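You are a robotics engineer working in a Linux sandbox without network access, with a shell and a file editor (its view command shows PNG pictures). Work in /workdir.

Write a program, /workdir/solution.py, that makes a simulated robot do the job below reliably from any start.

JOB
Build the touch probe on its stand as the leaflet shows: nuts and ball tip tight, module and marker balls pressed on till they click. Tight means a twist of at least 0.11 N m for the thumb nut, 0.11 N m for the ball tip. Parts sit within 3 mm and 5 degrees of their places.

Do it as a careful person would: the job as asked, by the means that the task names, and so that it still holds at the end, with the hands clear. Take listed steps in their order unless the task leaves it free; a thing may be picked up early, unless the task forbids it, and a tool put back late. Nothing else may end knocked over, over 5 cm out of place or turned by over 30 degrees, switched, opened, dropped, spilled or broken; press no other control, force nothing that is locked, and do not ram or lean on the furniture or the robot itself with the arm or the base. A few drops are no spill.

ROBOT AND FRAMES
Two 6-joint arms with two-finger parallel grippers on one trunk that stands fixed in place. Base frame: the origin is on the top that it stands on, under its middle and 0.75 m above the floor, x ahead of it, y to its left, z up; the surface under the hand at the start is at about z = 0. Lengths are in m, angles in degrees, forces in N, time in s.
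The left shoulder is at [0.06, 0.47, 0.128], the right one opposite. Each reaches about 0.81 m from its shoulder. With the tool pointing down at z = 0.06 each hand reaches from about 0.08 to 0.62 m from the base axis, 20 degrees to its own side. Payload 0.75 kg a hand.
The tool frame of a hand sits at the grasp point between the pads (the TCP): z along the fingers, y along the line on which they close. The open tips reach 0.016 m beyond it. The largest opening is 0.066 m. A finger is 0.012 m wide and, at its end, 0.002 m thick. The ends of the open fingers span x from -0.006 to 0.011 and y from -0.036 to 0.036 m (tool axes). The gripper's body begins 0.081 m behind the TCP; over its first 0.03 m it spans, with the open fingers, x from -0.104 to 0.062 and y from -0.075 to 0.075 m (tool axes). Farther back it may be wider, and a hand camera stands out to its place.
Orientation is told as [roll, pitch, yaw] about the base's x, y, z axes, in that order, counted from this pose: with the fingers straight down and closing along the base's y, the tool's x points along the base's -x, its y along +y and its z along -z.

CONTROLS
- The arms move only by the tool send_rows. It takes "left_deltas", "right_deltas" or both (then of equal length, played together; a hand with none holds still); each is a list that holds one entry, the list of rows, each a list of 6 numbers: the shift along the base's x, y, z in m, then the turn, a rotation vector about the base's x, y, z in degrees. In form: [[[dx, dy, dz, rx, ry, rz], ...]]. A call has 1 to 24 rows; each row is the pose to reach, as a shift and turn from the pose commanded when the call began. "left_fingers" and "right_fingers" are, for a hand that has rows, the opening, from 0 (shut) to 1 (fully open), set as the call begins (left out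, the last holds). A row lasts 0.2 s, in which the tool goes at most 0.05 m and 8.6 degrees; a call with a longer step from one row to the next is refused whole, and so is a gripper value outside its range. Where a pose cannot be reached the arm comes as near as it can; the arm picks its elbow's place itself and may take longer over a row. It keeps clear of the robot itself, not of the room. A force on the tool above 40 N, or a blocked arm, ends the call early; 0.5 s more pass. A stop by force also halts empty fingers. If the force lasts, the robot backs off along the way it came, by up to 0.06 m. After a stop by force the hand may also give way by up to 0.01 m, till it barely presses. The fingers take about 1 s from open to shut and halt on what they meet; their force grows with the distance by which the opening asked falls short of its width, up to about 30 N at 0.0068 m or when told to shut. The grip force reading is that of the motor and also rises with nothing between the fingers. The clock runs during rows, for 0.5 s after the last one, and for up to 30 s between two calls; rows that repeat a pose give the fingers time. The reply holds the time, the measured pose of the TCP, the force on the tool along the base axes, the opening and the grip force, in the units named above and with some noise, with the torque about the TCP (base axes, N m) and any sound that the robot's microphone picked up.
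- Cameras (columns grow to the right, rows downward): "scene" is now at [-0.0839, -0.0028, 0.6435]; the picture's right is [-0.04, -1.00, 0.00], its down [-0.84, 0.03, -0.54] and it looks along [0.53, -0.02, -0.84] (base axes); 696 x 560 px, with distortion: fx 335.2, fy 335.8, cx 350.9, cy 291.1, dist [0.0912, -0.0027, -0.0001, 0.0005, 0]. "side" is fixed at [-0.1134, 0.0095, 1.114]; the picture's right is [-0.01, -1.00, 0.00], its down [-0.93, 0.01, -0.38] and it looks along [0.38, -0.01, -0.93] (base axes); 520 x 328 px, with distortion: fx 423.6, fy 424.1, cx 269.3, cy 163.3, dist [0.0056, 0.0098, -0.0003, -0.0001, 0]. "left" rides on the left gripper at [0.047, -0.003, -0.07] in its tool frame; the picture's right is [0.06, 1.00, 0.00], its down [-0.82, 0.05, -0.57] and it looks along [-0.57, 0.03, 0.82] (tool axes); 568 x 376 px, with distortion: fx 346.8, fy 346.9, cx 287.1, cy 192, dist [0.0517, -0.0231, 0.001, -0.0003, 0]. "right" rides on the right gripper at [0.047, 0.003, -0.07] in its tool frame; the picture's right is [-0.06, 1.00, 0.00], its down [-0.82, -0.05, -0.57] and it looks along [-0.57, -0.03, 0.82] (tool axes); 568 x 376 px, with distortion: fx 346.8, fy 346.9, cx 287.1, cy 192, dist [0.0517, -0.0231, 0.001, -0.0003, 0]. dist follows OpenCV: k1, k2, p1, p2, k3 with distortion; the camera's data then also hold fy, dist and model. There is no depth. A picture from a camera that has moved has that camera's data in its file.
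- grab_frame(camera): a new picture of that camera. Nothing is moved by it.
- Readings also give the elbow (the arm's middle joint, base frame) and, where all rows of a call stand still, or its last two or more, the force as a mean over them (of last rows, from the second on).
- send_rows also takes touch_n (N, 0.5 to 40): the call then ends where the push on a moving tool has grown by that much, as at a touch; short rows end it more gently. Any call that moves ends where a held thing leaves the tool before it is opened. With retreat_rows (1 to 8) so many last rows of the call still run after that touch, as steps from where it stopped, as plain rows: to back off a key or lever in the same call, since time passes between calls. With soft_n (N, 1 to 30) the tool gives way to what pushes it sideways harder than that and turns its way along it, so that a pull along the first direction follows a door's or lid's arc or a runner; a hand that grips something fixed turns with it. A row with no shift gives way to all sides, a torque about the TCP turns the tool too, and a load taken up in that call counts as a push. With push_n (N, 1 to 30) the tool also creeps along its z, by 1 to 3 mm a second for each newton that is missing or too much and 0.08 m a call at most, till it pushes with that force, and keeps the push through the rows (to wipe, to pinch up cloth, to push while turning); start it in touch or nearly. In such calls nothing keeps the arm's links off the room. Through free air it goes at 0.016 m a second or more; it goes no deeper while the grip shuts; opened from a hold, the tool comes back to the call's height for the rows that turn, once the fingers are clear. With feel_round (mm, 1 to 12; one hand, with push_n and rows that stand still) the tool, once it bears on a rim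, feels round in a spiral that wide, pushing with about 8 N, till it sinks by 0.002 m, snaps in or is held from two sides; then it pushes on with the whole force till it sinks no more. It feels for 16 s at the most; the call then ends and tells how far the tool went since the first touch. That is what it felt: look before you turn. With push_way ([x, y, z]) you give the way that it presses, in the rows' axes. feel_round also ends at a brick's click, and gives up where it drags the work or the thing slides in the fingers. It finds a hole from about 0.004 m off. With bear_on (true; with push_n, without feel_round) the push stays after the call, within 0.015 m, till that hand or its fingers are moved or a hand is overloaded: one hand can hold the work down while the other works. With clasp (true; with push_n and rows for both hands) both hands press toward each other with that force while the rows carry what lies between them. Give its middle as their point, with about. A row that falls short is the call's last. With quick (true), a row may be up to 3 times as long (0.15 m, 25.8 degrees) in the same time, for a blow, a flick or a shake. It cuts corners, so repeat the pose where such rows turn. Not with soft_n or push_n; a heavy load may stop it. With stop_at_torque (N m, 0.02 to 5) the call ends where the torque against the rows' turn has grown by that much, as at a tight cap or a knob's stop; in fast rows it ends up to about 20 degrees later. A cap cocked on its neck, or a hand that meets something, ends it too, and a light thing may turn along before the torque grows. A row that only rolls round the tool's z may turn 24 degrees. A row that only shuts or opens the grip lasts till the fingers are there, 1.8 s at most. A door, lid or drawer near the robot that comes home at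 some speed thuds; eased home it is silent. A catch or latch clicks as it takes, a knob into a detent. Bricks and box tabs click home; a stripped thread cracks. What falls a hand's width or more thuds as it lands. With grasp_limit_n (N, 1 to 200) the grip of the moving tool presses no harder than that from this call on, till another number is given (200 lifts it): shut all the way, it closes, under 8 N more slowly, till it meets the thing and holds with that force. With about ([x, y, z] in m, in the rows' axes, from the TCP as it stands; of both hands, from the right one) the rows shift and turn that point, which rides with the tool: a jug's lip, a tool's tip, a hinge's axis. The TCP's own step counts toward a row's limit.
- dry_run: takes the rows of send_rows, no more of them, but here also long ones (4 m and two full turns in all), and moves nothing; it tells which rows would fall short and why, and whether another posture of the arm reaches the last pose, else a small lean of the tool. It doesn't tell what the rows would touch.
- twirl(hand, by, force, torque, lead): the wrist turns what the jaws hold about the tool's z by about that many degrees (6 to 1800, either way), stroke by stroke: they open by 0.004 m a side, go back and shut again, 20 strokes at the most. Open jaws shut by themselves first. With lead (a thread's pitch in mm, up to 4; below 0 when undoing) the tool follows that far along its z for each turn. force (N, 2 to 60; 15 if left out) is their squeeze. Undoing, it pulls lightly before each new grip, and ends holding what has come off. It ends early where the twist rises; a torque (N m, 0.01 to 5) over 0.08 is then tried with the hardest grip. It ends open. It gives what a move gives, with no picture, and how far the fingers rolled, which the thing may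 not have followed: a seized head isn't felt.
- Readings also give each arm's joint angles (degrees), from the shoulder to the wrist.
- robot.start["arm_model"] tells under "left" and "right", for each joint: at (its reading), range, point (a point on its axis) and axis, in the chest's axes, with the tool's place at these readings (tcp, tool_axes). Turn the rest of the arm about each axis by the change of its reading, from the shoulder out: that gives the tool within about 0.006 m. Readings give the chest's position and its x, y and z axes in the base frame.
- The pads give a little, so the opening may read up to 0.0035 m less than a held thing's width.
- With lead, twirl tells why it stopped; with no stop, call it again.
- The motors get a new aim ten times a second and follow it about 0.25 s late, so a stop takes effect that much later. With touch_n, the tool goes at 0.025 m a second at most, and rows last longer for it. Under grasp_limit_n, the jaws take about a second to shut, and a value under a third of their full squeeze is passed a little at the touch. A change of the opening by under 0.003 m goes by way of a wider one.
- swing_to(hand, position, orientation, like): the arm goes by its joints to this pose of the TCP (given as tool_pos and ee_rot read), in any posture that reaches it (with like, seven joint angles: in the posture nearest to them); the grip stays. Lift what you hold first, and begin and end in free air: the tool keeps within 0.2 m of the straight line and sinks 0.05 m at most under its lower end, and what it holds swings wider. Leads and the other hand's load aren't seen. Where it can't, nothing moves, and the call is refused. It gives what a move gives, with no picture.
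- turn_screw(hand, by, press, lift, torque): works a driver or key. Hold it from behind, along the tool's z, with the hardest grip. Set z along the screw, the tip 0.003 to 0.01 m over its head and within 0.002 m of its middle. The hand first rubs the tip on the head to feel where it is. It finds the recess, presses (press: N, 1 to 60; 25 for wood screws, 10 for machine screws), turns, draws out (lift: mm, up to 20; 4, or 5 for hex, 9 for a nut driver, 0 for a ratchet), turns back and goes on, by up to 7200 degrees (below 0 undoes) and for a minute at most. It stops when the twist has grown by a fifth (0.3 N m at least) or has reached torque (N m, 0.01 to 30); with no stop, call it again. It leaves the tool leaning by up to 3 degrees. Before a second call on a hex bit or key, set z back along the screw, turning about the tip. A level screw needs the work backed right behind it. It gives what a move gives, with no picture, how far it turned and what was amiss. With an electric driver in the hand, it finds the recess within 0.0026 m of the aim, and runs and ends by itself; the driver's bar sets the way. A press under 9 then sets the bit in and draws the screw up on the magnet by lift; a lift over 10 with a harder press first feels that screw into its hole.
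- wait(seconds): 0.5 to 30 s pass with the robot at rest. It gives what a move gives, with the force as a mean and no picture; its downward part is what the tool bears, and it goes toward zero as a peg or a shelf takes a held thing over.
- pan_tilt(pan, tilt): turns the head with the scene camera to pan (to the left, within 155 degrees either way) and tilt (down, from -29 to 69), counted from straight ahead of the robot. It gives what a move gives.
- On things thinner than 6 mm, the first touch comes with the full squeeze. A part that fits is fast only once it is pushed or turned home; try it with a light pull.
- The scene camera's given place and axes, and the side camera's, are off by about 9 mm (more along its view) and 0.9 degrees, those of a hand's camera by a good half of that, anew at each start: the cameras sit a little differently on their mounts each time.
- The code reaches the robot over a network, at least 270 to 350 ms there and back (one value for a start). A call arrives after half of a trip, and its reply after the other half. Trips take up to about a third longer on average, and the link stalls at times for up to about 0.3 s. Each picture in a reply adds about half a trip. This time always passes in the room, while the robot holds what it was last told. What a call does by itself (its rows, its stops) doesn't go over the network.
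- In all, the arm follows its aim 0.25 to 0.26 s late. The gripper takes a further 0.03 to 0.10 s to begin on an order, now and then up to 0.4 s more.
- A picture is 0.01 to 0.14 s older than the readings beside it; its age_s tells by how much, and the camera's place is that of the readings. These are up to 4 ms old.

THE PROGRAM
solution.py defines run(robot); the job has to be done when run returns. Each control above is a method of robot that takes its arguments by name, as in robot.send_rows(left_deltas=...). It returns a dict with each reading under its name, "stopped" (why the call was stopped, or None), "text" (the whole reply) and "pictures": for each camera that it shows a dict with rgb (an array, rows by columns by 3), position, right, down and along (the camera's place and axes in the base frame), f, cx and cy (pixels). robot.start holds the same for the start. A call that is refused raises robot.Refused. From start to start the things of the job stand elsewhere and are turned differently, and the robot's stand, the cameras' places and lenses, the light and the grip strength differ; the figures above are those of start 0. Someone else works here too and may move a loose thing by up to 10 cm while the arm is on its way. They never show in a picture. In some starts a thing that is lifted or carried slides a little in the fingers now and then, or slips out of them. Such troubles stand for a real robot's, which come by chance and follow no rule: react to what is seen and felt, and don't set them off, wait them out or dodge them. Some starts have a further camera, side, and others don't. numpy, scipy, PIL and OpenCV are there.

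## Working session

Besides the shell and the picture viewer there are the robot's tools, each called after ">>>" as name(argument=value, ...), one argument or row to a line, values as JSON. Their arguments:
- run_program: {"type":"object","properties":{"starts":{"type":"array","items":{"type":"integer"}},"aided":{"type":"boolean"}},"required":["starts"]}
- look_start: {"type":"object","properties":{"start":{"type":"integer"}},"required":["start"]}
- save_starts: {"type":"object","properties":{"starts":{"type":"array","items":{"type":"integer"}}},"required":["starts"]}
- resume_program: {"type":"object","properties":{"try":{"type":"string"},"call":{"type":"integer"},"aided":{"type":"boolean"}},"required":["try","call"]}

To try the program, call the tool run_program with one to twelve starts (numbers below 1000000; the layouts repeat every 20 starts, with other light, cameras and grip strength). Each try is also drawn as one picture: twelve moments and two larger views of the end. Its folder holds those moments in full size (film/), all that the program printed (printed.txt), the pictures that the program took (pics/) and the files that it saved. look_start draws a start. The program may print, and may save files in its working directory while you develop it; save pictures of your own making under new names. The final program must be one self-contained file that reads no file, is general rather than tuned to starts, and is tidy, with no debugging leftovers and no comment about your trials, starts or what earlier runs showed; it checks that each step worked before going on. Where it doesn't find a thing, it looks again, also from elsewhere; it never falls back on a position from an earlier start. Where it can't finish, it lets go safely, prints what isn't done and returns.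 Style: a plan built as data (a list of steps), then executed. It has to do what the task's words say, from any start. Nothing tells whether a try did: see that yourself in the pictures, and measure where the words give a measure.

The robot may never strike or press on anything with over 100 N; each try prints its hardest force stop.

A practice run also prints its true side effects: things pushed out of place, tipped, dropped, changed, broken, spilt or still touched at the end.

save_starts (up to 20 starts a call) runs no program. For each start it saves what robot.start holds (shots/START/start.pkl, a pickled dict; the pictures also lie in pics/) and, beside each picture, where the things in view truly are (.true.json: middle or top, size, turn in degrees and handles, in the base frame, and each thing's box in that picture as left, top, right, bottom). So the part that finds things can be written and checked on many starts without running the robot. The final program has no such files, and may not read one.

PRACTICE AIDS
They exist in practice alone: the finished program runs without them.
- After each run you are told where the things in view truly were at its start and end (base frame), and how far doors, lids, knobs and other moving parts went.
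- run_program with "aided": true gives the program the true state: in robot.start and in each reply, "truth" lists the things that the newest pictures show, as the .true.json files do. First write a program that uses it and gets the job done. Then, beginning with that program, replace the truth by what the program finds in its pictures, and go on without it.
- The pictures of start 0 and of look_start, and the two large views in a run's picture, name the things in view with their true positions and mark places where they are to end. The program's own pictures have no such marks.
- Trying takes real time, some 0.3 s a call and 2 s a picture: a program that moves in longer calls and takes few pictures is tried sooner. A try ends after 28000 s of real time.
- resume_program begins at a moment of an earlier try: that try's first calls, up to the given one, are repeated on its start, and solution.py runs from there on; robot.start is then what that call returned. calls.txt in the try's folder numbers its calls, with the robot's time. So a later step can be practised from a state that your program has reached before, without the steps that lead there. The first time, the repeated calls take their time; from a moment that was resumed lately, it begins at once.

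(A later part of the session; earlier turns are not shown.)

```bash
cd /workdir && cat src/d_vision.py src/e_arm.py
```

```text
from c_parts import *

# ---------------------------------------------------------------- pictures

FINGER_COVER = np.array([[8.1, 0, 16.3], [8.3, 1.7, 14.3], [17.6, 22.5, -32], [23.3, 20, -43.7],
                         [23.3, 60, -43.7], [-25, 90, -46], [-24, 6, -46], [-1.7, -0.2, 14.6]])
SCORE = attrgetter("score")
Trace = namedtuple("Trace", "points pixels normals weights patches areas colours")


def doubts(place, lean, spin=None):
    """The covariance of a pose in base axes, from its likely errors of place, lean and spin."""
    return np.diag(np.r_[np.ones(3) * place, lean, lean, lean if spin is None else spin] ** 2)


class Picture:
    """A camera's picture, with the means to match shapes against it."""

    def __init__(self, shot, pose=None):
        self.rgb = np.asarray(shot["rgb"], np.uint8)
        self.focal = np.array([shot["f"], shot.get("fy", shot["f"])])
        self.centre = np.array([shot["cx"], shot["cy"]])
        self.lens = np.array(shot.get("dist", np.zeros(5)), float)
        self.pose = frame(1000 * np.array(shot["position"]), shot["along"], shot["right"]) if pose is None else pose
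        self.clear = np.ones(self.rgb.shape[:2], np.uint8)

    @property
    def eye(self):
        return self.pose[:3, 3]

    def cover_fingers(self, tool, opening):
        for side in (-1, 1):
            outline = self.pixels(moved(tool, (FINGER_COVER + opening / 2 * Y) * [1, side, 1]))
            cv2.fillPoly(self.clear, [np.round(outline).astype(np.int32)], 0)
        self.clear = cv2.erode(self.clear, np.ones((5, 5), np.uint8))

    def pixels(self, points):
        local = (points - self.eye) @ self.pose[:3, :3]
        flat = local[..., :2] / np.maximum(local[..., 2:], 1)
        square = np.minimum(np.sum(flat ** 2, -1, keepdims=True), 2.5)
        return flat * (1 + square * (self.lens[0] + square * self.lens[1])) * self.focal + self.centre

    def ground(self, pixels, height):
        """Where the rays through the pixels reach a height."""
        matrix = np.array([[self.focal[0], 0, self.centre[0]], [0, self.focal[1], self.centre[1]], [0, 0, 1]])
        flat = cv2.undistortPoints(np.asarray(pixels, float).reshape(-1, 1, 2), matrix, self.lens)[:, 0]
        rays = np.c_[flat, np.ones(len(flat))] @ self.pose[:3, :3].T
        return self.eye + rays * (height - self.eye[2]) / np.minimum(rays[:, 2:], -0.01)

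    def scale(self, point):
        """Pixels to the millimetre at a point."""
        return self.focal[0] / max((point - self.eye) @ self.pose[:3, 2], 1)

    def shows(self, points, others=()):
        """Which of the points lie in the picture, hidden neither by the fingers nor by other things."""
        column, row = np.round(self.pixels(points)).astype(int).T
        shown = (column > 2) & (column < self.clear.shape[1] - 3) & (row > 2) & (row < self.clear.shape[0] - 3)
        shown[shown] = self.clear[row[shown], column[shown]] > 0
        for other in others:
            near = shown & (norm(np.cross(unit(points - self.eye), other.middle - self.eye)) < other.kind.shape.size)
            if near.any():
                shown[near] = ~other.hides(self.eye, points[near], 0.3)
        return shown

    @cached_property
    def cast(self):
        """The camera's colour cast, taken from the white table cloth."""
        colours = self.rgb[self.clear > 0][::7] + 1.0
        low, high = np.percentile(colours[:, 2], [75, 93])
        cloth = np.median(colours[(colours[:, 2] >= low) & (colours[:, 2] <= high)], 0)
        return cloth / cloth.mean()

    @cached_property
    def smooth(self):
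        """The picture, rid of some noise and scaled so that the table cloth is grey and about 200 bright."""
        image = cv2.GaussianBlur((self.rgb / self.cast).astype(np.float32), (0, 0), 0.6)
        return image * np.float32(200 / (np.percentile(image[self.clear > 0][::7].max(1), 85) + 1))

    def grain(self, blur):
        """The direction of the edges, as cosine and sine of twice its angle; zero where there are none."""
        blurred = cv2.GaussianBlur(self.smooth, (0, 0), blur)
        across, down = cv2.Sobel(blurred, -1, 1, 0) / 8, cv2.Sobel(blurred, -1, 0, 1) / 8
        a, b, c = (across ** 2).mean(2), (down ** 2).mean(2), (across * down).mean(2)
        return np.array([a - b, 2 * c]) / (a + b + (blurred.mean(2) + 30) / np.float32(18 * blur))

    @cached_property
    def layers(self):
        """The coarse grain, followed by how much each pixel looks like each colour."""
        return np.concatenate([(100 * self.grain(1.3)).astype(np.int8), colour_layers(self.smooth / 200)]) * (self.clear > 0)

    def trace(self, thing, others=()):
        """The edges of a thing that should show (points, pixels, normals, weights), and its patches."""
        edges, weights, patches, areas, colours = thing.kind.shape.aspect(moved(inv(thing.pose), self.eye))
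        points, patches = moved(thing.pose, edges[:, :3]), moved(thing.pose, patches)
        edge_shown, patch_shown = np.split(
            self.shows(np.r_[points, patches], [other for other in others if other is not thing]), [len(points)])
        points, ahead = points[edge_shown], 0.1 * edges[edge_shown, 3:] @ thing.pose[:3, :3].T
        pixels = self.pixels(points)
        runs = self.pixels(points + ahead) - pixels
        foreshortened = np.minimum(norm(runs) / (0.08 * self.scale(thing.middle)), 1)
        return Trace(points, pixels, unit(runs)[:, ::-1] * [-1, 1], weights[edge_shown] * foreshortened,
                     self.pixels(patches[patch_shown]), areas[patch_shown], colours[patch_shown])

    def tally(self, layers, pixels, weights, reach):
        """The weighted sum of the layers' values at the pixels, for every shift within reach."""
        spots = np.round(pixels[:, ::-1]).astype(int)
        low, high, shape = spots.min(0) - reach, spots.max(0) + reach + 1, np.array(self.clear.shape)
        inside = tuple(slice(a, b) for a, b in zip(np.maximum(low, 0), high))
        padding = np.maximum([-low, high - shape], 0).T.ravel()
        total = 0
        for layer in set(layers):
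            kernel = np.zeros(high - low - 2 * reach, np.float32)
            np.add.at(kernel, tuple((spots[layers == layer] - low - reach).T), weights[layers == layer])
            window = cv2.copyMakeBorder(self.layers[layer][inside].astype(np.float32), *padding, cv2.BORDER_CONSTANT)
            total = total + cv2.matchTemplate(window, kernel, cv2.TM_CCORR) / 100
        return total

    def scores(self, thing, offsets, others=(), play=0.0):
        """How well a thing's edges and colours match at each of some offsets, give or take the play."""
        trace = self.trace(thing, others)
        if len(trace.pixels) < 12 or not len(trace.patches):
            return np.zeros(len(offsets))
        a, b = trace.normals.T
        share = trace.weights / (trace.weights.sum() + 6)
        totals = np.sqrt(np.bincount(trace.colours, trace.areas))
        shifts = np.round(self.pixels(thing.middle + offsets) - self.pixels(thing.middle)).astype(int).clip(-700, 700)
        reach = np.abs(shifts).max() + 2
        edges = self.tally(np.repeat([0, 1], len(share)), np.r_[trace.pixels, trace.pixels],
                           np.r_[share * (a * a - b * b), share * 2 * a * b], reach)
        tint = self.tally(trace.colours + 2, trace.patches, trace.areas / totals[trace.colours] / totals.sum(), reach)
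        scores = (0.1 + 0.9 * edges) * (0.6 + 0.4 * tint)
        scores = cv2.dilate(scores, np.ones((1 + 2 * round(play * self.scale(thing.middle)),) * 2, np.uint8))
        return scores[shifts[:, 1] + reach, shifts[:, 0] + reach]

    def edge_offsets(self, pixels, normals, reach):
        """How far along each normal the likeliest edge lies, and how clear it is."""
        steps = np.arange(-int(2 * reach) - 2, int(2 * reach) + 3) / 2
        profile = 0
        for aside in (-1.2, 0, 1.2):
            spots = (pixels + aside * normals[:, ::-1] * [-1, 1])[:, None] + normals[:, None] * steps[:, None]
            profile = profile + cv2.remap(self.smooth, spots.astype(np.float32), None, cv2.INTER_CUBIC,
                                          borderMode=cv2.BORDER_REPLICATE) / 3
        slope = norm(profile[:, 2:] - profile[:, :-2]) / np.sqrt((profile.mean((1, 2))[:, None] + 30) / 55)
        before, here, after, steps = slope[:, :-2], slope[:, 1:-1], slope[:, 2:], steps[2:-2]
        merit = ((here >= before) & (here > after) & (here > 2)) * np.sqrt(here) * np.exp(-(steps / reach) ** 2)
        best = np.arange(len(pixels)), merit.argmax(1)
        between = (before - after)[best] / np.minimum((before - 2 * here + after)[best], -1e-6) / 4
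        return steps[best[1]] + np.clip(between, -1, 1), (merit[best] > 0) * here[best] ** 2 / (here[best] ** 2 + 16)

    def fit(self, things, doubt, others=(), reach=4.0, pivot=None):
        """The motion that lays the things' edges on those of the picture, the doubt left, and the share that fits."""
        pivot = things[0].middle if pivot is None else pivot
        others = [other for other in others if other not in things]
        step, prior = np.zeros(6), np.linalg.inv(doubt)
        for span in np.geomspace(reach, 1.5, 7):
            shifted = [Thing(thing.kind, about(pivot, step) @ thing.pose) for thing in things]
            traces = [self.trace(thing, shifted + others) for thing in shifted]
            points, pixels, normals, weights = (np.concatenate([trace[i] for trace in traces]) for i in range(4))
            if len(points) < 12:
                return np.eye(4), doubt, 0.0
            offsets, clarity = self.edge_offsets(pixels, normals, span)
            trust = weights * clarity / (1 + (3 * offsets / span) ** 2) ** 2 / (0.5 * span) ** 2
            rates = np.array([np.sum((self.pixels(moved(about(pivot + step[:3], way), points)) - pixels) * normals, 1)
                              for way in 0.01 * np.eye(6)]) / 0.01
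            known = prior + (rates * trust) @ rates.T
            step = step + np.linalg.solve(known, rates @ (trust * offsets) - prior @ step)
        fitting = weights * np.sqrt(clarity) * np.exp(-(offsets / 1.1) ** 2)
        return about(pivot, step), np.linalg.inv(known), fitting.sum() / (weights.sum() + 3)


def colour_layers(image):
    """How much each pixel looks like each colour, from -100 to 100."""
    def rising(value, low, high):
        return np.clip(200 * (value - low) / (high - low) - 100, -100, 100).astype(np.int8)

    logs, bright = np.log(image + 0.08), image.max(2)
    red, blue = logs[..., 0] - logs[..., 1], logs[..., 2] - logs[..., 1]
    grey = rising(np.hypot(red, blue), 0.3, 0.12)
    tests = {DARK: [rising(bright, 0.65, 0.35), grey],
             METAL: [75 + rising(bright, 1.0, 0.65) // 4, rising(bright, 0.08, 0.25), np.maximum(grey, -50)],
             WHITE: [rising(bright, 0.4, 0.7), grey],
             TEAL: [rising(red, -0.05, -0.3), rising(blue, -0.25, -0.1), rising(blue, 0.3, 0.15)],
             GREEN: [rising(red, -0.05, -0.25), rising(blue, -0.08, -0.25)],
             RED: [rising(red, 0.35, 0.65), rising(red + blue, 0.1, 0.4)],
             BRASS: [rising(blue, -0.35, -0.6), rising(red, -0.1, 0.05)],
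             BLUE: [rising(blue, -0.05, 0.2), rising(blue + red, -0.25, -0.05)],
             WOOD: [rising(red - blue, 0.12, 0.3), rising(bright, 0.2, 0.5)]}
    return np.array([np.min(tests[colour], 0) for colour in sorted(tests)])


def matches(kind, poses, pictures, reach, heights=(0,), others=(), play=0.0):
    """Shifts a kind of thing from each pose to where the pictures match it best; the best comes first."""
    scale = max(picture.scale(poses[0][:3, 3]) for picture in pictures)
    across = np.linspace(-reach, reach, 2 * min(int(reach * scale) + 1, 70) + 1)
    offsets = np.stack(np.meshgrid(across, across, heights), -1).reshape(-1, 3)
    straying = 0.01 * (norm(offsets) / (reach + 1)) ** 2
    found = []
    for pose in poses:
        scores = np.mean([picture.scores(Thing(kind, pose), offsets, others, play) for picture in pictures], 0)
        found.append(Thing(kind, shift(*offsets[np.argmax(scores - straying)]) @ pose, scores.max()))
    return sorted(found, key=lambda thing: -thing.score)
from d_vision import *

# ---------------------------------------------------------------- arms
# Joint angles are counted from the arm stretched level along the base's x axis: waist, shoulder,
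# elbow, forearm roll, wrist pitch and wrist roll.

JOINT_LOW = np.array([-165, -175, 21, -165, 14, -165])
JOINT_HIGH = np.array([165, -12, 150, 165, 121, 165])
STICTION = np.array([0.09, 0.75, 0.2, 0.12, 0.1, 0.1])  # how far a moving joint trails its command
SAG = np.array([0, -0.8, -0.4, 0, 0, 0])  # how far the command has to lead a joint for the arm's weight
STIFFNESS = np.array([43, 265, 227, 78, 37, 10.4])  # newton metres to the radian
LIFTING, SWING = np.array([0, -2, 0, 0, 0, 0]), np.array([0.5, 0, -0.6, 0.6, 0.9, 0.6])
LANDING_LAG = -np.sign(LIFTING + SWING) * STICTION
ROLL = np.eye(6)[5]
WIDEST = 66.0
FINGER_TIP = 15.5
TOUCH = 5.5  # the upward force, in newtons, that is more than the joints' friction
ROW_UNITS = np.array([0.001, 0.001, 0.001, 1, 1, 1])


class Mishap(Exception):
    """A move was stopped, or the hand lost what it held."""


class Linkage:
    """The kinematics of one arm."""

    def __init__(self, start, side):
        model = start["arm_model"][side]
        points = 1000 * (np.array(model["point"] + [model["tcp"]]) + start["chest position"])[[1, 3, 5, 7]]
        self.shoulder = points[0]
        self.upper, self.fore, self.hand = np.linalg.norm(np.diff(points, axis=0), axis=1)

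    def frames(self, q):
        elbow = shift(*self.shoulder) @ spun(2, q[0]) @ spun(1, q[1]) @ shift(self.upper)
        wrist = elbow @ spun(1, q[2]) @ shift(self.fore)
        tool = wrist @ spun(0, q[3]) @ spun(1, q[4]) @ spun(0, q[5]) @ shift(self.hand) @ spun(1, 90)
        return elbow, wrist, tool

    def tool(self, q):
        return self.frames(q)[2]

    def solve(self, pose):
        """The joint angles for a tool pose, with the elbow up; they may lie outside the joints' range."""
        reach = pose[:3, 3] - self.hand * pose[:3, 2] - self.shoulder
        bend = np.arccos(np.clip((reach @ reach - self.upper ** 2 - self.fore ** 2)
                                 / (2 * self.upper * self.fore), -1, 1))
        rise = (np.arctan2(reach[2], np.hypot(*reach[:2]))
                + np.arctan2(self.fore * np.sin(bend), self.upper + self.fore * np.cos(bend)))
        rest = spun(1, (rise - bend) / RAD) @ spun(2, -bearing(reach)) @ pose @ spun(1, -90)
        return np.array([bearing(reach) * RAD, -rise, bend, np.arctan2(rest[1, 0], -rest[2, 0]),
                         np.arccos(np.clip(rest[0, 0], -1, 1)), np.arctan2(rest[0, 1], rest[0, 2])]) / RAD

    def leeway(self, q, opening):
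        """About how many degrees the joints are from the end of their range, or the hand from the arm's own base."""
        spare = np.minimum(q - JOINT_LOW, JOINT_HIGH - q).min()
        if spare < 0:
            return spare
        balls = hand_balls(round(opening))
        centres = moved(self.tool(q), balls[:, :3]) - np.r_[self.shoulder[:2], 70]
        return min(spare, (outside(norm(centres[:, :2]) - 110, np.abs(centres[:, 2])) - balls[:, 3] - 12).min() / 3)


@lru_cache(maxsize=None)
def hand_balls(opening):
    """Balls (centre and radius, in the tool's frame) that fill the hand."""
    finger = []
    for depth, count in ((1.2, 4), (4, 4), (8, 4), (13, 4), (19, 3), (27, 3), (37, 3), (50, 3), (68, 2)):
        radius, inner = 0.9 + 0.175 * min(depth, 58), opening / 2 + 0.1 * min(depth, 50)
        back, front = -1.5 - 0.365 * min(depth, 58), 8.4 + 0.28 * min(depth, 58)
        for size, number in [(radius, count)] + [(2.5, 2)] * (radius > 3):
            finger += [[x, inner + size, FINGER_TIP - depth, size] for x in np.linspace(back + size, front - size, number)]
    rail = [[x, y, -97, 16] for x in (-7, 7) for y in range(-60, 61, 20)]
    camera = [[49, 0, -74, 19], [63, -14, -66, 9], [63, 14, -66, 9], [35, 0, -92, 10]]
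    bracket = [[-50, 0, -120, 20], [-84, -9, -114, 22], [-84, 9, -114, 22]]
    wrist = [[0, 0, z, 34] for z in (-130, -165, -200)]
    return np.r_[finger, np.array(finger) * [1, -1, 1, 1], rail, camera, bracket, wrist]


class Arm:
    """One arm with its hand camera. Poses are true ones: the readings as corrected by calibration."""

    def __init__(self, robot, side):
        self.robot, self.side = robot, side
        self.linkage = Linkage(robot.start, side)
        self.clicked = False  # whether a catch was heard to take, and not to come loose since
        self.read(robot.start)
        self.sag, self.landings = SAG, 0
        self.aim, self.astray = self.q + SAG, True  # the commanded joint angles, and whether the robot's differ
        self.given_mount = inv(self.linkage.tool(self.q)) @ Picture(robot.start["pictures"][side]).pose
        self.set_errors(np.zeros(18))
        self.load, self.grip = None, None
        self.casts = []

    def set_errors(self, errors):
        """Takes the errors of the joints' zeros, of the camera's mount and of the shoulder's place."""
        self.offsets = errors[:6]
        self.mount = self.given_mount @ nudge(errors[6:12])
        self.footing = about(self.linkage.shoulder, errors[12:])

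    def tool(self, q):
        return self.footing @ self.linkage.tool(q + self.offsets)

    def solve(self, pose):
        return self.linkage.solve(inv(self.footing) @ pose) - self.offsets

    def nearest(self, pose):
        """Joint angles within their range that come near to a pose."""
        q = self.solve(pose)
        return np.clip(q + max(JOINT_LOW[2] - q[2], 0) * np.array([0, -0.5, 1, 0, -0.5, 0]), JOINT_LOW, JOINT_HIGH)

    @property
    def pose(self):
        return self.tool(self.q)

    @property
    def holding(self):
        return self.load is not None and self.opening > 3

    @property
    def yaw(self):
        """The way in which the hand camera looks."""
        return bearing(-self.pose[:3, 0])

    def balls(self, q, opening):
        """Balls that fill the hand and the forearm at these joint angles."""
        elbow, wrist, tool = (self.footing @ link for link in self.linkage.frames(q + self.offsets))
        hand = hand_balls(round(opening))
        forearm = np.c_[np.linspace(elbow[:3, 3], wrist[:3, 3], 6)[2:-1], np.full(3, 38)]
        return np.r_[np.c_[moved(tool, hand[:, :3]), hand[:, 3]], forearm]

    def read(self, reply):
        pose = shift(*(1000 * np.array(reply[self.side + "_tool_pos"])))
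        pose[:3, :3] = Rotation.from_euler("xyz", reply[self.side + "_ee_rot"], degrees=True).as_matrix()
        self.q = self.linkage.solve(pose @ DOWN)
        self.opening = 1000 * reply[self.side + "_opening"]
        self.push = reply[self.side + "_ft_force"][2]
        sound = str(reply.get("heard"))
        self.clicked = "pop" not in sound and (self.clicked or "snap" in sound or "click" in sound)
        self.reply = reply
        if reply.get("stopped") or "out of reach" in reply["text"]:
            self.aim, self.astray = self.q + SAG, True

    def renew_aim(self):
        """Tells the robot the commanded pose, from which it counts the rows."""
        pose, self.astray = self.linkage.tool(self.aim), False
        angles = Rotation.from_matrix((pose @ inv(DOWN))[:3, :3]).as_euler("xyz", degrees=True)
        try:
            self.read(self.robot.swing_to(hand=self.side, position=(pose[:3, 3] / 1000).tolist(),
                                          orientation=angles.tolist(), like=self.reply[self.side + "_joint angles"]))
        except self.robot.Refused:
            self.astray = True

    def send(self, aims, opening=None, **options):
        """Plays a list of commanded joint angles as rows; tells whether they ran without the stop asked for."""
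        fingers = {} if opening is None else {self.side + "_fingers": float(np.clip(opening / WIDEST, 0, 1))}
        while len(aims):
            if self.astray:
                self.renew_aim()
            aims = [q for a, b in zip([self.aim, *aims], aims) for q in np.linspace(a, b, 1 + self.row_count(a, b))[1:]]
            start, batch, aims = self.linkage.tool(self.aim), aims[:24], aims[24:]
            rows = [(step_between(start, self.linkage.tool(aim)) * ROW_UNITS).tolist() for aim in batch]
            reply = self.robot.send_rows(**{self.side + "_deltas": [rows]}, **fingers, **options)
            stopped, self.aim = reply["stopped"], batch[-1]
            self.read(reply)
            if (self.load and not self.holding) or (stopped and not options):
                raise Mishap
            if stopped:
                return False
        return True

    def row_count(self, start, end):
        if np.allclose(start[:5], end[:5]):
            return 1 + int(abs(end[5] - start[5]) / 23)
        step = step_between(self.linkage.tool(start), self.linkage.tool(end))
        return 1 + int(max(norm(step[:3]) / 45, max(norm(step[3:]), np.abs(end - start).max() / 2) / 8.2))

    def paced(self, way, pace):
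        """Rows along a way through joint angles, with a gentle start and end."""
        fine = np.concatenate([np.linspace(a, b, 12) for a, b in zip(way, way[1:])])
        poses = [self.linkage.tool(q) for q in fine]
        steps = np.array([step_between(a, b) for a, b in zip(poses, poses[1:])])
        length = np.r_[0, np.cumsum(np.maximum(norm(steps[:, :3]) / pace, norm(steps[:, 3:]) / 8) + 1e-9)]
        speeds = np.full(1, 0.25)
        while speeds.sum() < length[-1]:
            count = np.arange(len(speeds) + 1)
            speeds = np.minimum(np.minimum(0.4 * (count + 1), 0.3 * (count[::-1] + 0.7)), 1)
        marks = np.cumsum(speeds) * length[-1] / speeds.sum()
        return list(np.array([np.interp(marks, length, joint) for joint in fine.T]).T)

    def move(self, way, opening=None, pace=45.0):
        """Goes by way of the given joint angles, with commands that allow for the joints' friction."""
        change = way[-1] - (self.q if len(way) == 1 else way[-2])
        lead = self.sag + np.where(np.abs(change) > 0.03, np.sign(change) * STICTION, 0)
        self.landings = 0
        self.send(self.paced([self.aim] + [q + lead for q in way], pace), opening)

    def back_off(self, offset, opening=None):
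        """Goes a short way in a straight line."""
        shares = np.linspace(0, 1, 2 + int(norm(offset) / 14))
        self.move([self.nearest(shift(*(share * offset)) @ self.pose) for share in shares], opening, 12)

    def land(self, pose, opening=None, free=True):
        """Swings up and comes straight down to a pose; returns by how much the fingertips miss it.

        The joints then always arrive from the same side, so they lag much as they did the last time.
        Where the way may not be free, only the miss to the side tells of that lag.
        """
        rows = [self.nearest(shift(z=16 * share) @ pose) + share * LIFTING + self.sag + LANDING_LAG
                for share in (1, 0.7, 0.45, 0.27, 0.14, 0.06, 0)]
        self.send(rows[:1] * (1 if self.push < TOUCH - 1 else 4) + [rows[0] + SWING] * 2 + rows, opening)
        miss = moved(self.pose, FINGER_TIP * Z) - moved(pose, FINGER_TIP * Z)
        self.landings += 1
        if self.astray:
            raise Mishap
        if free:
            self.sag = self.sag + max(self.landings ** -0.7, 0.4) * (self.nearest(pose) - self.q)
        else:
            self.sag = self.sag + 0.35 * (self.solve(shift(*-miss[:2].clip(-2, 2)) @ self.pose) - self.q)
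        self.sag = self.sag.clip(SAG - 1.8, SAG + 1.8)
        return miss

    def lower(self, depth):
        """Goes on straight down."""
        way = [self.aim + self.solve(shift(z=-down) @ self.pose) - self.q for down in np.linspace(0, depth, 4)]
        self.send(self.paced(way, 5))

    def press(self, spot, force):
        """Presses down by so many newtons more with a spot of the tool."""
        heights = np.array([moved(self.tool(self.q + joint), spot)[2] for joint in 0.01 * np.eye(6)])
        levers = (heights - moved(self.pose, spot)[2]) / (0.01 * RAD) / 1000
        self.send(np.linspace(self.aim, self.aim - force * levers / STIFFNESS / RAD, 4)[1:])

    def relax(self):
        """Takes the strain out of the arm."""
        self.send(np.linspace(self.aim, self.q + self.sag, 4)[1:])

    def set_fingers(self, opening, **options):
        self.send([self.aim] * 2, opening, **options)

    def look(self):
        picture = Picture(self.robot.grab_frame(camera=self.side)["pictures"][self.side])
        picture.arm, picture.q = self, self.linkage.solve(picture.pose @ inv(self.given_mount))
        self.q = picture.q
        picture.pose = self.pose @ self.mount
        picture.cover_fingers(self.pose, self.opening)
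        self.casts = (self.casts + [picture.cast])[:15]
        picture.cast = np.median(self.casts, 0)
        return picture
```

```bash
cd /workdir && cat src/f_world.py src/g_calibrate.py src/h_survey.py
```

```text
from e_arm import *

# ---------------------------------------------------------------- the workplace

WORK_DEPTHS = (20, 110), (195, 218)  # heights, and the free room behind the stand's middle at each
MAST = Kind("mast", Shape([Cone(DARK, 58, 0, 25), Cone(DARK, 25, 25, 700)]))
ARM_BASE = Kind("arm base", Shape([Cone(DARK, 108, 0, 15), Cone(DARK, 75, 15, 150)]))
CAMERA, LINE_OF_SIGHT = np.array([47, 0, -70]), np.array([-0.53, 0, 0.848])  # in the tool's frame


def view_pose(point, yaw, lean, spot):
    """The tool pose that has a point at a spot of its frame. A lean above zero makes the camera look steeper."""
    return shift(*point) @ spun(2, yaw) @ spun(1, lean) @ DOWN @ shift(*-np.asarray(spot, float))


class World:
    """What stands where, and how to move among it."""

    def __init__(self, robot):
        self.robot = robot
        self.arms = [Arm(robot, side) for side in ("left", "right")]
        self.fixtures = [Thing(MAST, np.eye(4))] + [Thing(ARM_BASE, shift(*arm.linkage.shoulder[:2]))
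                                                    for arm in self.arms]
        self.stand, self.parts, self.boards = None, [], []
        self.phantoms = []  # things that weren't there on a closer look
        self.fallen = set()  # the kinds of which a part has been out of the hand where it wasn't meant to be
        self.latched = set()  # the seats in which a part has clicked
        self.leads = []  # places round which to look for missing parts
        self.busy = set(self.arms)
        self.chance = np.random.default_rng(0)

    @property
    def assembly(self):
        return [part for part in self.parts if part.seat or part is self.stand]

    @property
    def loose(self):
        return [part for part in self.parts if part not in self.assembly]

    def lacking(self, kind):
        return KIT[kind] - sum(part.kind is kind for part in self.parts)

    def lose(self, part):
        self.parts.remove(part)
        self.leads.append(part.middle)

    def host(self, seat):
        return next(part for part in self.assembly if part.kind is seat.host)

    def place(self, seat, height=0.0):
        return shift(z=height) @ self.host(seat).pose @ seat.pose

    def whim(self, size):
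        """A random amount, so that a thing tried again isn't tried in just the same way."""
        return self.chance.uniform(-size, size)

    def nearest_arm(self, point):
        return min(self.arms, key=lambda arm: norm(point - arm.linkage.shoulder))

    def floor(self, point):
        """The height of the table, board or level of the stand at a point."""
        column = point * [1, 1, 0] + np.arange(0, 65, 0.5)[:, None] * Z
        return max([0] + [column[thing.distance(column) < 0.2, 2].max(initial=0) for thing in self.boards + self.assembly
                          if max(norm((point - thing.middle)[:2]), 40) < thing.kind.shape.radius])

    def gaps(self, balls, ignore=()):
        """The gap between a set of balls and each thing near them, the table first."""
        gaps = [(balls[:, 2] - balls[:, 3]).min()]
        for thing in self.fixtures + self.boards + self.parts:
            near = balls[norm(balls[:, :3] - thing.middle) - balls[:, 3] < thing.kind.shape.size + 20]
            if len(near) and thing not in ignore:
                gaps.append((thing.distance(near[:, :3]) - near[:, 3]).min())
        return np.array(gaps)

    def overreach(self, balls):
        """How far the balls that are low enough to meet something reach beyond the work area."""
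        low = balls[balls[:, 2] - balls[:, 3] < 270]
        if self.stand is None or not len(low):
            return 0.0
        depths = low[:, 0] + low[:, 3] - self.stand.pose[0, 3]
        return max((depths - np.interp(low[:, 2], *WORK_DEPTHS)).max(), 0.0)

    def swept(self, arm, way, opening):
        """The balls of the hand and of its load all along a way."""
        stops = [way[0]] + [q for a, b in zip(way, way[1:])
                            for q in np.linspace(a, b, 2 + int(np.abs(b - a) @ [0.6, 0.6, 0.4, 0.3, 0.3, 0.1]))[1:]]
        balls = [arm.balls(q, opening) for q in stops]
        if arm.load:
            corners = moved(arm.grip, arm.load.kind.shape.corners[::3])
            balls += [np.c_[moved(arm.tool(q), corners), np.zeros(len(corners))] for q in stops]
        return np.concatenate(balls)

    def travel(self, arm, pose, opening=None):
        """Takes the tool to a pose by the lowest way that is clear, after parking the other arm."""
        self.clear_hands(arm)
        self.busy = {arm}
        self.fly(arm, pose, opening)

    def clear_hands(self, but=None):
        """Parks the arms."""
        for arm in self.arms:
            if arm in self.busy and arm is not but:
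                x, y, _ = arm.linkage.shoulder
                self.fly(arm, shift(x + 190, y, 260) @ DOWN)
                self.busy.remove(arm)
        return True

    def fly(self, arm, pose, opening=None):
        ends = [arm.q, arm.nearest(pose)]
        widest, ignore = max(arm.opening, opening or 0), [arm.load]
        at_ends = np.concatenate([self.swept(arm, [q], widest) for q in ends])
        wanted = min(18, self.gaps(at_ends, ignore).min() - 2)
        heights = [arm.linkage.frames(q)[1][2, 3] for q in ends]
        for height in [0, *np.arange(min(heights) + 40, 480, 40), 480]:
            rise, fall = ([arm.nearest(shift(z=z) @ arm.tool(q))
                           for z in np.linspace(0, max(height - start, 0), 4)[1:] if z > 0]
                          for q, start in zip(ends, heights))
            way = [*rise, *fall[::-1], ends[1]]
            balls = self.swept(arm, [arm.q] + way, widest)
            if self.gaps(balls, ignore).min() >= wanted and self.overreach(balls) <= self.overreach(at_ends) + 8:
                break
        arm.move(way, opening)

    def viewpoint(self, arm, point, distance, yaw, lean, screens=()):
        """The reachable view of a point, past the screens, that is nearest to the wished yaw and lean, or None."""
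        options = sorted(itertools.product(range(-180, 180, 20), range(-50, 31, 10)),
                         key=lambda option: abs(option[0]) + 2.5 * abs(option[1] - lean))
        for turned, leaned in options:
            pose = view_pose(point, yaw + turned, leaned, CAMERA + distance * LINE_OF_SIGHT)
            q = arm.solve(pose)
            if arm.linkage.leeway(q, WIDEST) > 4 and not any(one.hides(moved(pose, CAMERA), point[None], 7) for one in screens):
                balls = arm.balls(q, WIDEST)
                if self.gaps(balls).min() > 14 and self.overreach(balls) <= self.overreach(np.r_[point, 10][None]):
                    return pose
        return self.viewpoint(arm, point, distance, yaw, lean) if screens else None

    def look_from(self, arm, pose):
        self.travel(arm, pose, WIDEST)
        return arm.look()

    def look_at(self, arm, point, distance, yaw, lean, screens=()):
        """A list that holds a picture of a point, or nothing if the arm has no view of it."""
        pose = self.viewpoint(arm, point, distance, yaw, lean, screens)
        return [] if pose is None else [self.look_from(arm, pose)]
from f_world import *

# ---------------------------------------------------------------- calibration
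# The arms' readings are off by some degrees, so each arm learns its errors from views of the stand.

LIKELY_ERRORS = np.repeat([2.0, 2.0, 4.0, 0.6, 1.5, 0.3], 3)
STAND_VIEWS = (  # distance, yaw from the arm's own direction, lean
    (330, 0, 0), (250, 0, 20), (230, 60, 0), (210, 130, 10), (230, 0, -20), (200, -60, 0), (230, -130, 10), (190, 0, 10))
FINGER_EDGES = np.array([[[6.7, 0.19, 15.9], [-0.2, -0.11, 14.9]], [[8.6, 2.31, 12.9], [14.67, 16.0, -17.65]],
                         [[-2.2, -0.02, 13.2], [-14.8, 3.52, -21.2]]])


def find_stand(world):
    """Finds the stand with the head camera, which is turned elsewhere if it doesn't show it."""
    world.clear_hands()
    for head in (None, (0, 55), (25, 50), (-25, 50)):
        if head:
            world.robot.pan_tilt(pan=head[0], tilt=head[1])
        picture = Picture(world.robot.grab_frame(camera="scene")["pictures"]["scene"])
        guesses = itertools.product((200, 330, 460), (-195, -65, 65, 195), range(-40, 50, 10))
        best = matches(STAND, [shift(x, y) @ spun(2, yaw) for x, y, yaw in guesses], [picture], 70)[0]
        best = matches(STAND, [best.pose], [picture], 15)[0]
        if best.score > 0.4:
            world.stand = Thing(STAND, best.pose)
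            world.parts = [world.stand]
            return True
    return False


def sight_stand(picture, stand, slack):
    """The stand's pose as a picture has it, searched within the slack, and the share of its edges that fits."""
    along, rolls = picture.pose[:3, 2], np.linspace(-1, 1, 7) * slack / 8
    poses = [about(stand.middle, np.r_[depth * along, roll * along]) @ stand.pose
             for roll in rolls for depth in (-slack / 4, 0, slack / 4)]
    fits = []
    for guess in matches(STAND, poses, [picture], slack)[:3]:
        for reach in (8, 4):
            motion, _, share = picture.fit([guess], doubts(15, 5), reach=reach)
            guess.pose = motion @ guess.pose
        fits.append(guess.pose)
    turned = [Thing(STAND, pose @ spun(2, yaw)) for pose in fits for yaw in range(0, 360, 90)]
    fits = [(picture.fit([thing], doubts(5, 2), reach=2.5), thing) for thing in turned]
    (motion, _, share), thing = max(fits, key=lambda fit: fit[0][2])
    return motion @ thing.pose, share


def sight_fingers(arm, pictures):
    """The camera's mount as the fingers' edges tell it, from the mean of some pictures."""
    mean = copy(pictures[0])
    mean.smooth, mean.pose = np.mean([picture.smooth for picture in pictures], 0), arm.mount
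    mean.clear = np.ones_like(mean.clear)
    edges = [line_points(*((edge + arm.opening / 2 * Y) * [1, side, 1])) for edge in FINGER_EDGES for side in (-1, 1)]
    fingers = Thing(Kind("fingers", Shape([Ball(DARK, 0.1, 0)], edges)), np.eye(4))
    motion, _, share = mean.fit([fingers], doubts(3, 0.15), reach=14, pivot=mean.eye)
    return inv(motion) @ arm.mount if share > 0.6 else None


def adjust(world, sightings, mounts):
    """Sets the arms' errors and the stand's pose so that they agree with all that was seen."""
    first = world.stand.pose

    def misses(values):
        world.stand.pose = shift(*values[:2]) @ first @ spun(2, values[2])
        for arm, errors in zip(world.arms, values[3:].reshape(2, -1)):
            arm.set_errors(errors * LIKELY_ERRORS)
        lifted = shift(z=50)
        seen = [step_between(world.stand.pose @ lifted, arm.tool(q) @ arm.mount @ pose @ lifted)
                for arm, q, pose in sightings]
        seen += [step_between(inv(mount), inv(arm.mount)) * [3, 3, 3, 1, 1, 1] for arm, mount in mounts.items()]
        return np.r_[(np.array(seen) / np.repeat([0.3, 0.12], 3)).ravel(), values[3:]]

    rough = least_squares(misses, np.zeros(39), max_nfev=8).x
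    return misses(least_squares(misses, rough, loss="soft_l1", f_scale=1.5, max_nfev=12).x)


def calibrate(world):
    """Learns each arm's errors; tells whether both arms saw the stand well enough."""
    sightings, mounts = [], {}
    for arm in world.arms:
        pictures, count = [], 0
        for distance, yaw, lean in STAND_VIEWS:
            target = world.stand.pose[:3, 3] + 30 * Z
            yaw += bearing(target - arm.linkage.shoulder)
            pose = world.viewpoint(arm, target, distance if count else 330, yaw, lean)
            if pose is None:
                continue
            pictures.append(world.look_from(arm, pose))
            seen, share = sight_stand(pictures[-1], world.stand, (70, 30, 30, 16)[min(count, 3)])
            quarter = 90 * round(rotvec(inv(world.stand.pose) @ seen)[2] / 90)
            if not sightings:
                world.stand.pose, quarter = world.stand.pose @ spun(2, quarter), 0
            if share > 0.5 and not quarter:
                count += 1
                sightings.append((arm, arm.q, inv(pictures[-1].pose) @ seen))
                adjust(world, sightings, mounts)
        mount = sight_fingers(arm, pictures)
        if mount is not None:
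            mounts[arm] = mount
        if count < 4:
            return False
    adjust(world, sightings, mounts)
    return True
from g_calibrate import *

# ---------------------------------------------------------------- finding the parts

SURVEY = (  # where the left hand looks (x, y) and with which yaw; the right hand mirrors it
    (210, 50, -80), (480, 50, -50), (350, 150, -80), (500, 260, -60), (220, 260, -100), (350, 380, -80),
    (220, 480, -100), (360, 560, -80), (500, 480, -50), (500, 550, 50), (360, 480, 80), (220, 550, 90),
    (220, 320, 90), (360, 260, 70), (510, 350, 30), (490, 120, -10), (210, 90, 20))
TABLE = np.stack(np.meshgrid(np.arange(640.0, 64, -1), np.arange(680.0, -680, -1), [0.0], indexing="ij"), -1)[:, :, 0]
SIGNAL_COLOURS = {MODULE: GREEN, STEM: RED, BUSH: TEAL, NUT: BRASS}
LOOK_ALIKES = (TIP, CELL, MARKER)
ASKEW = (30, 60, 120, 150)  # tilts of a part that has fallen against something
LIKELY, SURE = 0.3, 0.5  # scores of a match that is worth a closer look, and of one that leaves no doubt


def table_map(pictures, images, height, steepness):
    """Lays images, one for each picture, on the table; the greater the steepness, the more steep views count."""
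    total, weight = 0, np.zeros(TABLE.shape[:2], np.float32)
    coarse = cv2.resize(TABLE, None, fx=0.125, fy=0.125, interpolation=cv2.INTER_AREA) + height * Z
    for picture, image in zip(pictures, images):
        share = ((picture.eye[2] - height) / norm(coarse - picture.eye)) ** steepness
        pixels, share = (cv2.resize(layer.astype(np.float32), weight.shape[::-1])
                         for layer in (picture.pixels(coarse), share))
        share *= cv2.remap(picture.clear, pixels, None, cv2.INTER_NEAREST)
        laid = cv2.remap(image, pixels, None, cv2.INTER_LINEAR, borderMode=cv2.BORDER_REPLICATE)
        total, weight = total + np.atleast_3d(laid) * share[..., None], weight + share
    return total / (weight[..., None] + 1e-30), weight > 1e-9


def overview(pictures):
    """A picture of the table as from far above, put together from the given ones."""
    image, seen = table_map(pictures, [picture.smooth for picture in pictures], 8, 20)
    picture = Picture(dict(rgb=image.clip(0, 255), f=10000, cx=0, cy=0), frame(TABLE[0, 0] + 10008 * Z, -Z, -Y))
    picture.smooth, picture.clear = image, cv2.erode(seen.astype(np.uint8), np.ones((5, 5), np.uint8))
    return picture


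def oddness(picture):
    """How much each pixel differs from its surroundings."""
    small = cv2.resize(picture.smooth.clip(0, 255).astype(np.uint8), None, fx=0.25, fy=0.25)
    usual = cv2.resize(cv2.medianBlur(small, 13), picture.clear.shape[::-1])
    return np.minimum(np.abs(picture.smooth - usual).max(2), 60) / 60


def peaks(response, least, count):
    """The places on the table where a response is greatest."""
    response = cv2.GaussianBlur(response.astype(np.float32), (0, 0), 4)
    rows, columns = np.nonzero((response >= cv2.dilate(response, np.ones((15, 15), np.uint8))) & (response > least))
    return TABLE[rows, columns][np.argsort(-response[rows, columns])[:count]]


def resting_poses(world, kind, point, tilts=None, step=20):
    """Poses in which a kind of thing may rest, with its middle over a point."""
    poses = []
    for lean in tilts or kind.rests:
        if lean % 180:
            turns = [spun(2, yaw) @ spun(1, lean) @ spun(2, spin)
                     for yaw in range(0, 180 if kind.reversible and lean == 90 else 360, step)
                     for spin in range(0, kind.period or 1, 90 if kind.period == 180 else 20)]
        else:
            turns = [spun(2, yaw) @ spun(1, lean)
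                     for yaw in np.arange(0, kind.period or 1, min(15, 300 / kind.shape.radius))]
        for rotation in turns:
            thing = Thing(kind, rotation)
            poses.append(shift(*(point - thing.middle)[:2], world.floor(point) - thing.bottom) @ rotation)
    return poses


def best_views(world, pictures, point, size, count=3):
    """The pictures that show a place best: near, whole, and from different sides."""
    around = point + size * np.r_[heading(np.arange(0, 360, 60)), [Z]] + (world.floor(point) + 8) * Z
    shown = {picture: picture.shows(around, world.assembly).mean() for picture in pictures}
    chosen = []
    for _ in range(count):
        def merit(picture):
            apart = min([angle_between(picture.eye - point, other.eye - point) for other in chosen] + [35])
            return shown[picture] ** 3 * (apart + 8) * (min(angle_between(picture.eye - point, Z), 30) + 25) \
                * picture.scale(point) ** 1.5
        left = [picture for picture in pictures if picture not in chosen and shown[picture] > 0.6]
        chosen += sorted(left, key=merit)[-1:]
    return chosen


def overlaps(thing, others, slack=12):
    """Whether a thing takes up the room of another, give or take some slack in height."""
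    core = moved(thing.pose, 0.5 * (thing.kind.shape.corners[::4] + thing.kind.shape.middle))
    return any(other.distance(core + (other.middle - thing.middle).clip(-slack, slack) * Z).min() < 0 for other in others)


def large_things(world, above, kind):
    """The best match for a large, flat kind of thing in each stretch of the table."""
    return [matches(kind, resting_poses(world, kind, np.array([340, y, 0]), [0])[::1 + 5 * (kind in (RING, PLATE))],
                    [above], 270 - 0.75 * kind.shape.radius)[0] for y in range(-440, 441, 220)]


def find_boards(world, pictures, above):
    for board in sorted(large_things(world, above, BOARD), key=lambda board: -board.score):
        if board.score > 0.42 and not overlaps(board, world.boards):
            board.pose = above.fit([board], np.diag([9, 9, 1e-4, 1e-4, 1e-4, 4]))[0] @ board.pose
            turns = [board.pose @ spun(2, yaw) for yaw in range(0, 360, 90)]
            near = best_views(world, pictures, board.middle, 90, 4) or [above]
            world.fixtures.append(max((matches(kind, turns, near, 3, play=0.8)[0] for kind in PEGS),
                                      key=lambda pegs: pegs.score))
            world.boards.append(board)


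def plausibility(world, thing):
    """A factor for a match's score, by how likely a part is to be found so."""
    fallen, lean = thing.kind in world.fallen, tilt(thing.pose)
    mistaken = sum(thing.kind is phantom.kind and norm(thing.middle - phantom.middle) < 20 for phantom in world.phantoms)
    return ((1 if lean < 10 else 0.92 if fallen or lean < 100 else 0.7) * 0.85 ** min(mistaken, 3)
            * (0.9 if world.overreach(np.r_[thing.middle, 0][None]) else 1))


def find_parts(world, pictures, above):
    """Adds to the world those parts that it lacks and the pictures show."""
    def places(kind, thorough):
        if kind in SIGNAL_COLOURS:
            layer = above.layers[SIGNAL_COLOURS[kind] + 2].astype(np.float32)
            points = peaks(layer - cv2.morphologyEx(layer, cv2.MORPH_OPEN, np.ones((41, 41))), 30, 16)
        else:
            points = peaks(odd, 0.15, 200) if thorough or not kind.bulky else []
        points = [point for point in points if world.overreach(np.r_[point, 0][None]) < 90
                  and min(thing.distance(point + 10 * Z) for thing in world.parts + world.fixtures[:3]) > 3]
        return points + [thing.middle * [1, 1, 0] for thing in (large_things(world, above, kind) if kind.bulky else [])]

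    def on_stand(kind):
        """Places on the stand and close beside it."""
        across = np.arange(-4, 5) * 1.6 * reach(kind)
        grid = np.array(list(itertools.product(across, across, [0])))
        return moved(world.stand.pose, grid[norm(grid) < 80 + kind.shape.size]) * [1, 1, 0]

    def reach(kind):
        return np.clip(0.8 * kind.shape.size, 13, 20)

    def recognise(kind, point, tilts):
        views = best_views(world, pictures, point, 0.8 * kind.shape.radius, 4)
        if len(views) < 2:
            return []
        near = [other for other in world.parts if norm((other.middle - point)[:2]) < 150]
        poses = resting_poses(world, kind, point, tilts, 20 if len(tilts) < 4 else 30)
        found = matches(kind, poses[::1 + 4 * (kind in (RING, PLATE))], views, reach(kind), (-8, -4, 0, 4, 8), near, 0.8)
        for thing in found[:10]:
            thing.score *= plausibility(world, thing)
        return sorted(found[:10], key=lambda thing: -thing.score)[:4]

    def candidates(kind, thorough):
        tilts = kind.rests if thorough and (kind in world.fallen or not kind.bulky) else [0]
        found = [thing for point in places(kind, thorough) for thing in recognise(kind, point, tilts)]
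        if thorough and kind in world.fallen:
            found += [thing for point in on_stand(kind) for thing in recognise(kind, point, kind.rests + ASKEW)]
        return found

    odd = table_map(pictures, [oddness(picture) for picture in pictures], 13, 2)[0]
    for thorough in (False, True):
        for kinds in ((RING, PLATE, STAR), SIGNAL_COLOURS, LOOK_ALIKES):
            found = [thing for kind in kinds if world.lacking(kind) for thing in candidates(kind, thorough)]
            for thing in sorted(found, key=lambda thing: -thing.score):
                if thing.score > (LIKELY if thorough else SURE) and world.lacking(thing.kind) \
                        and not overlaps(thing, world.loose) and not overlaps(thing, world.assembly, 0):
                    world.parts.append(thing)


def survey(world):
    """Looks over the whole table with both hands and finds the loose parts anew."""
    pictures = []
    for arm in sorted(world.arms, key=lambda arm: arm not in world.busy):
        side = np.sign(arm.linkage.shoulder[1])
        for x, y, yaw in SURVEY:
            pictures += world.look_at(arm, np.array([x, side * y, 0]), 300, side * yaw + world.whim(25), 10)
    above = overview(pictures)
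    if not world.boards:
        find_boards(world, pictures, above)
    world.parts = world.assembly
    find_parts(world, pictures, above)
```

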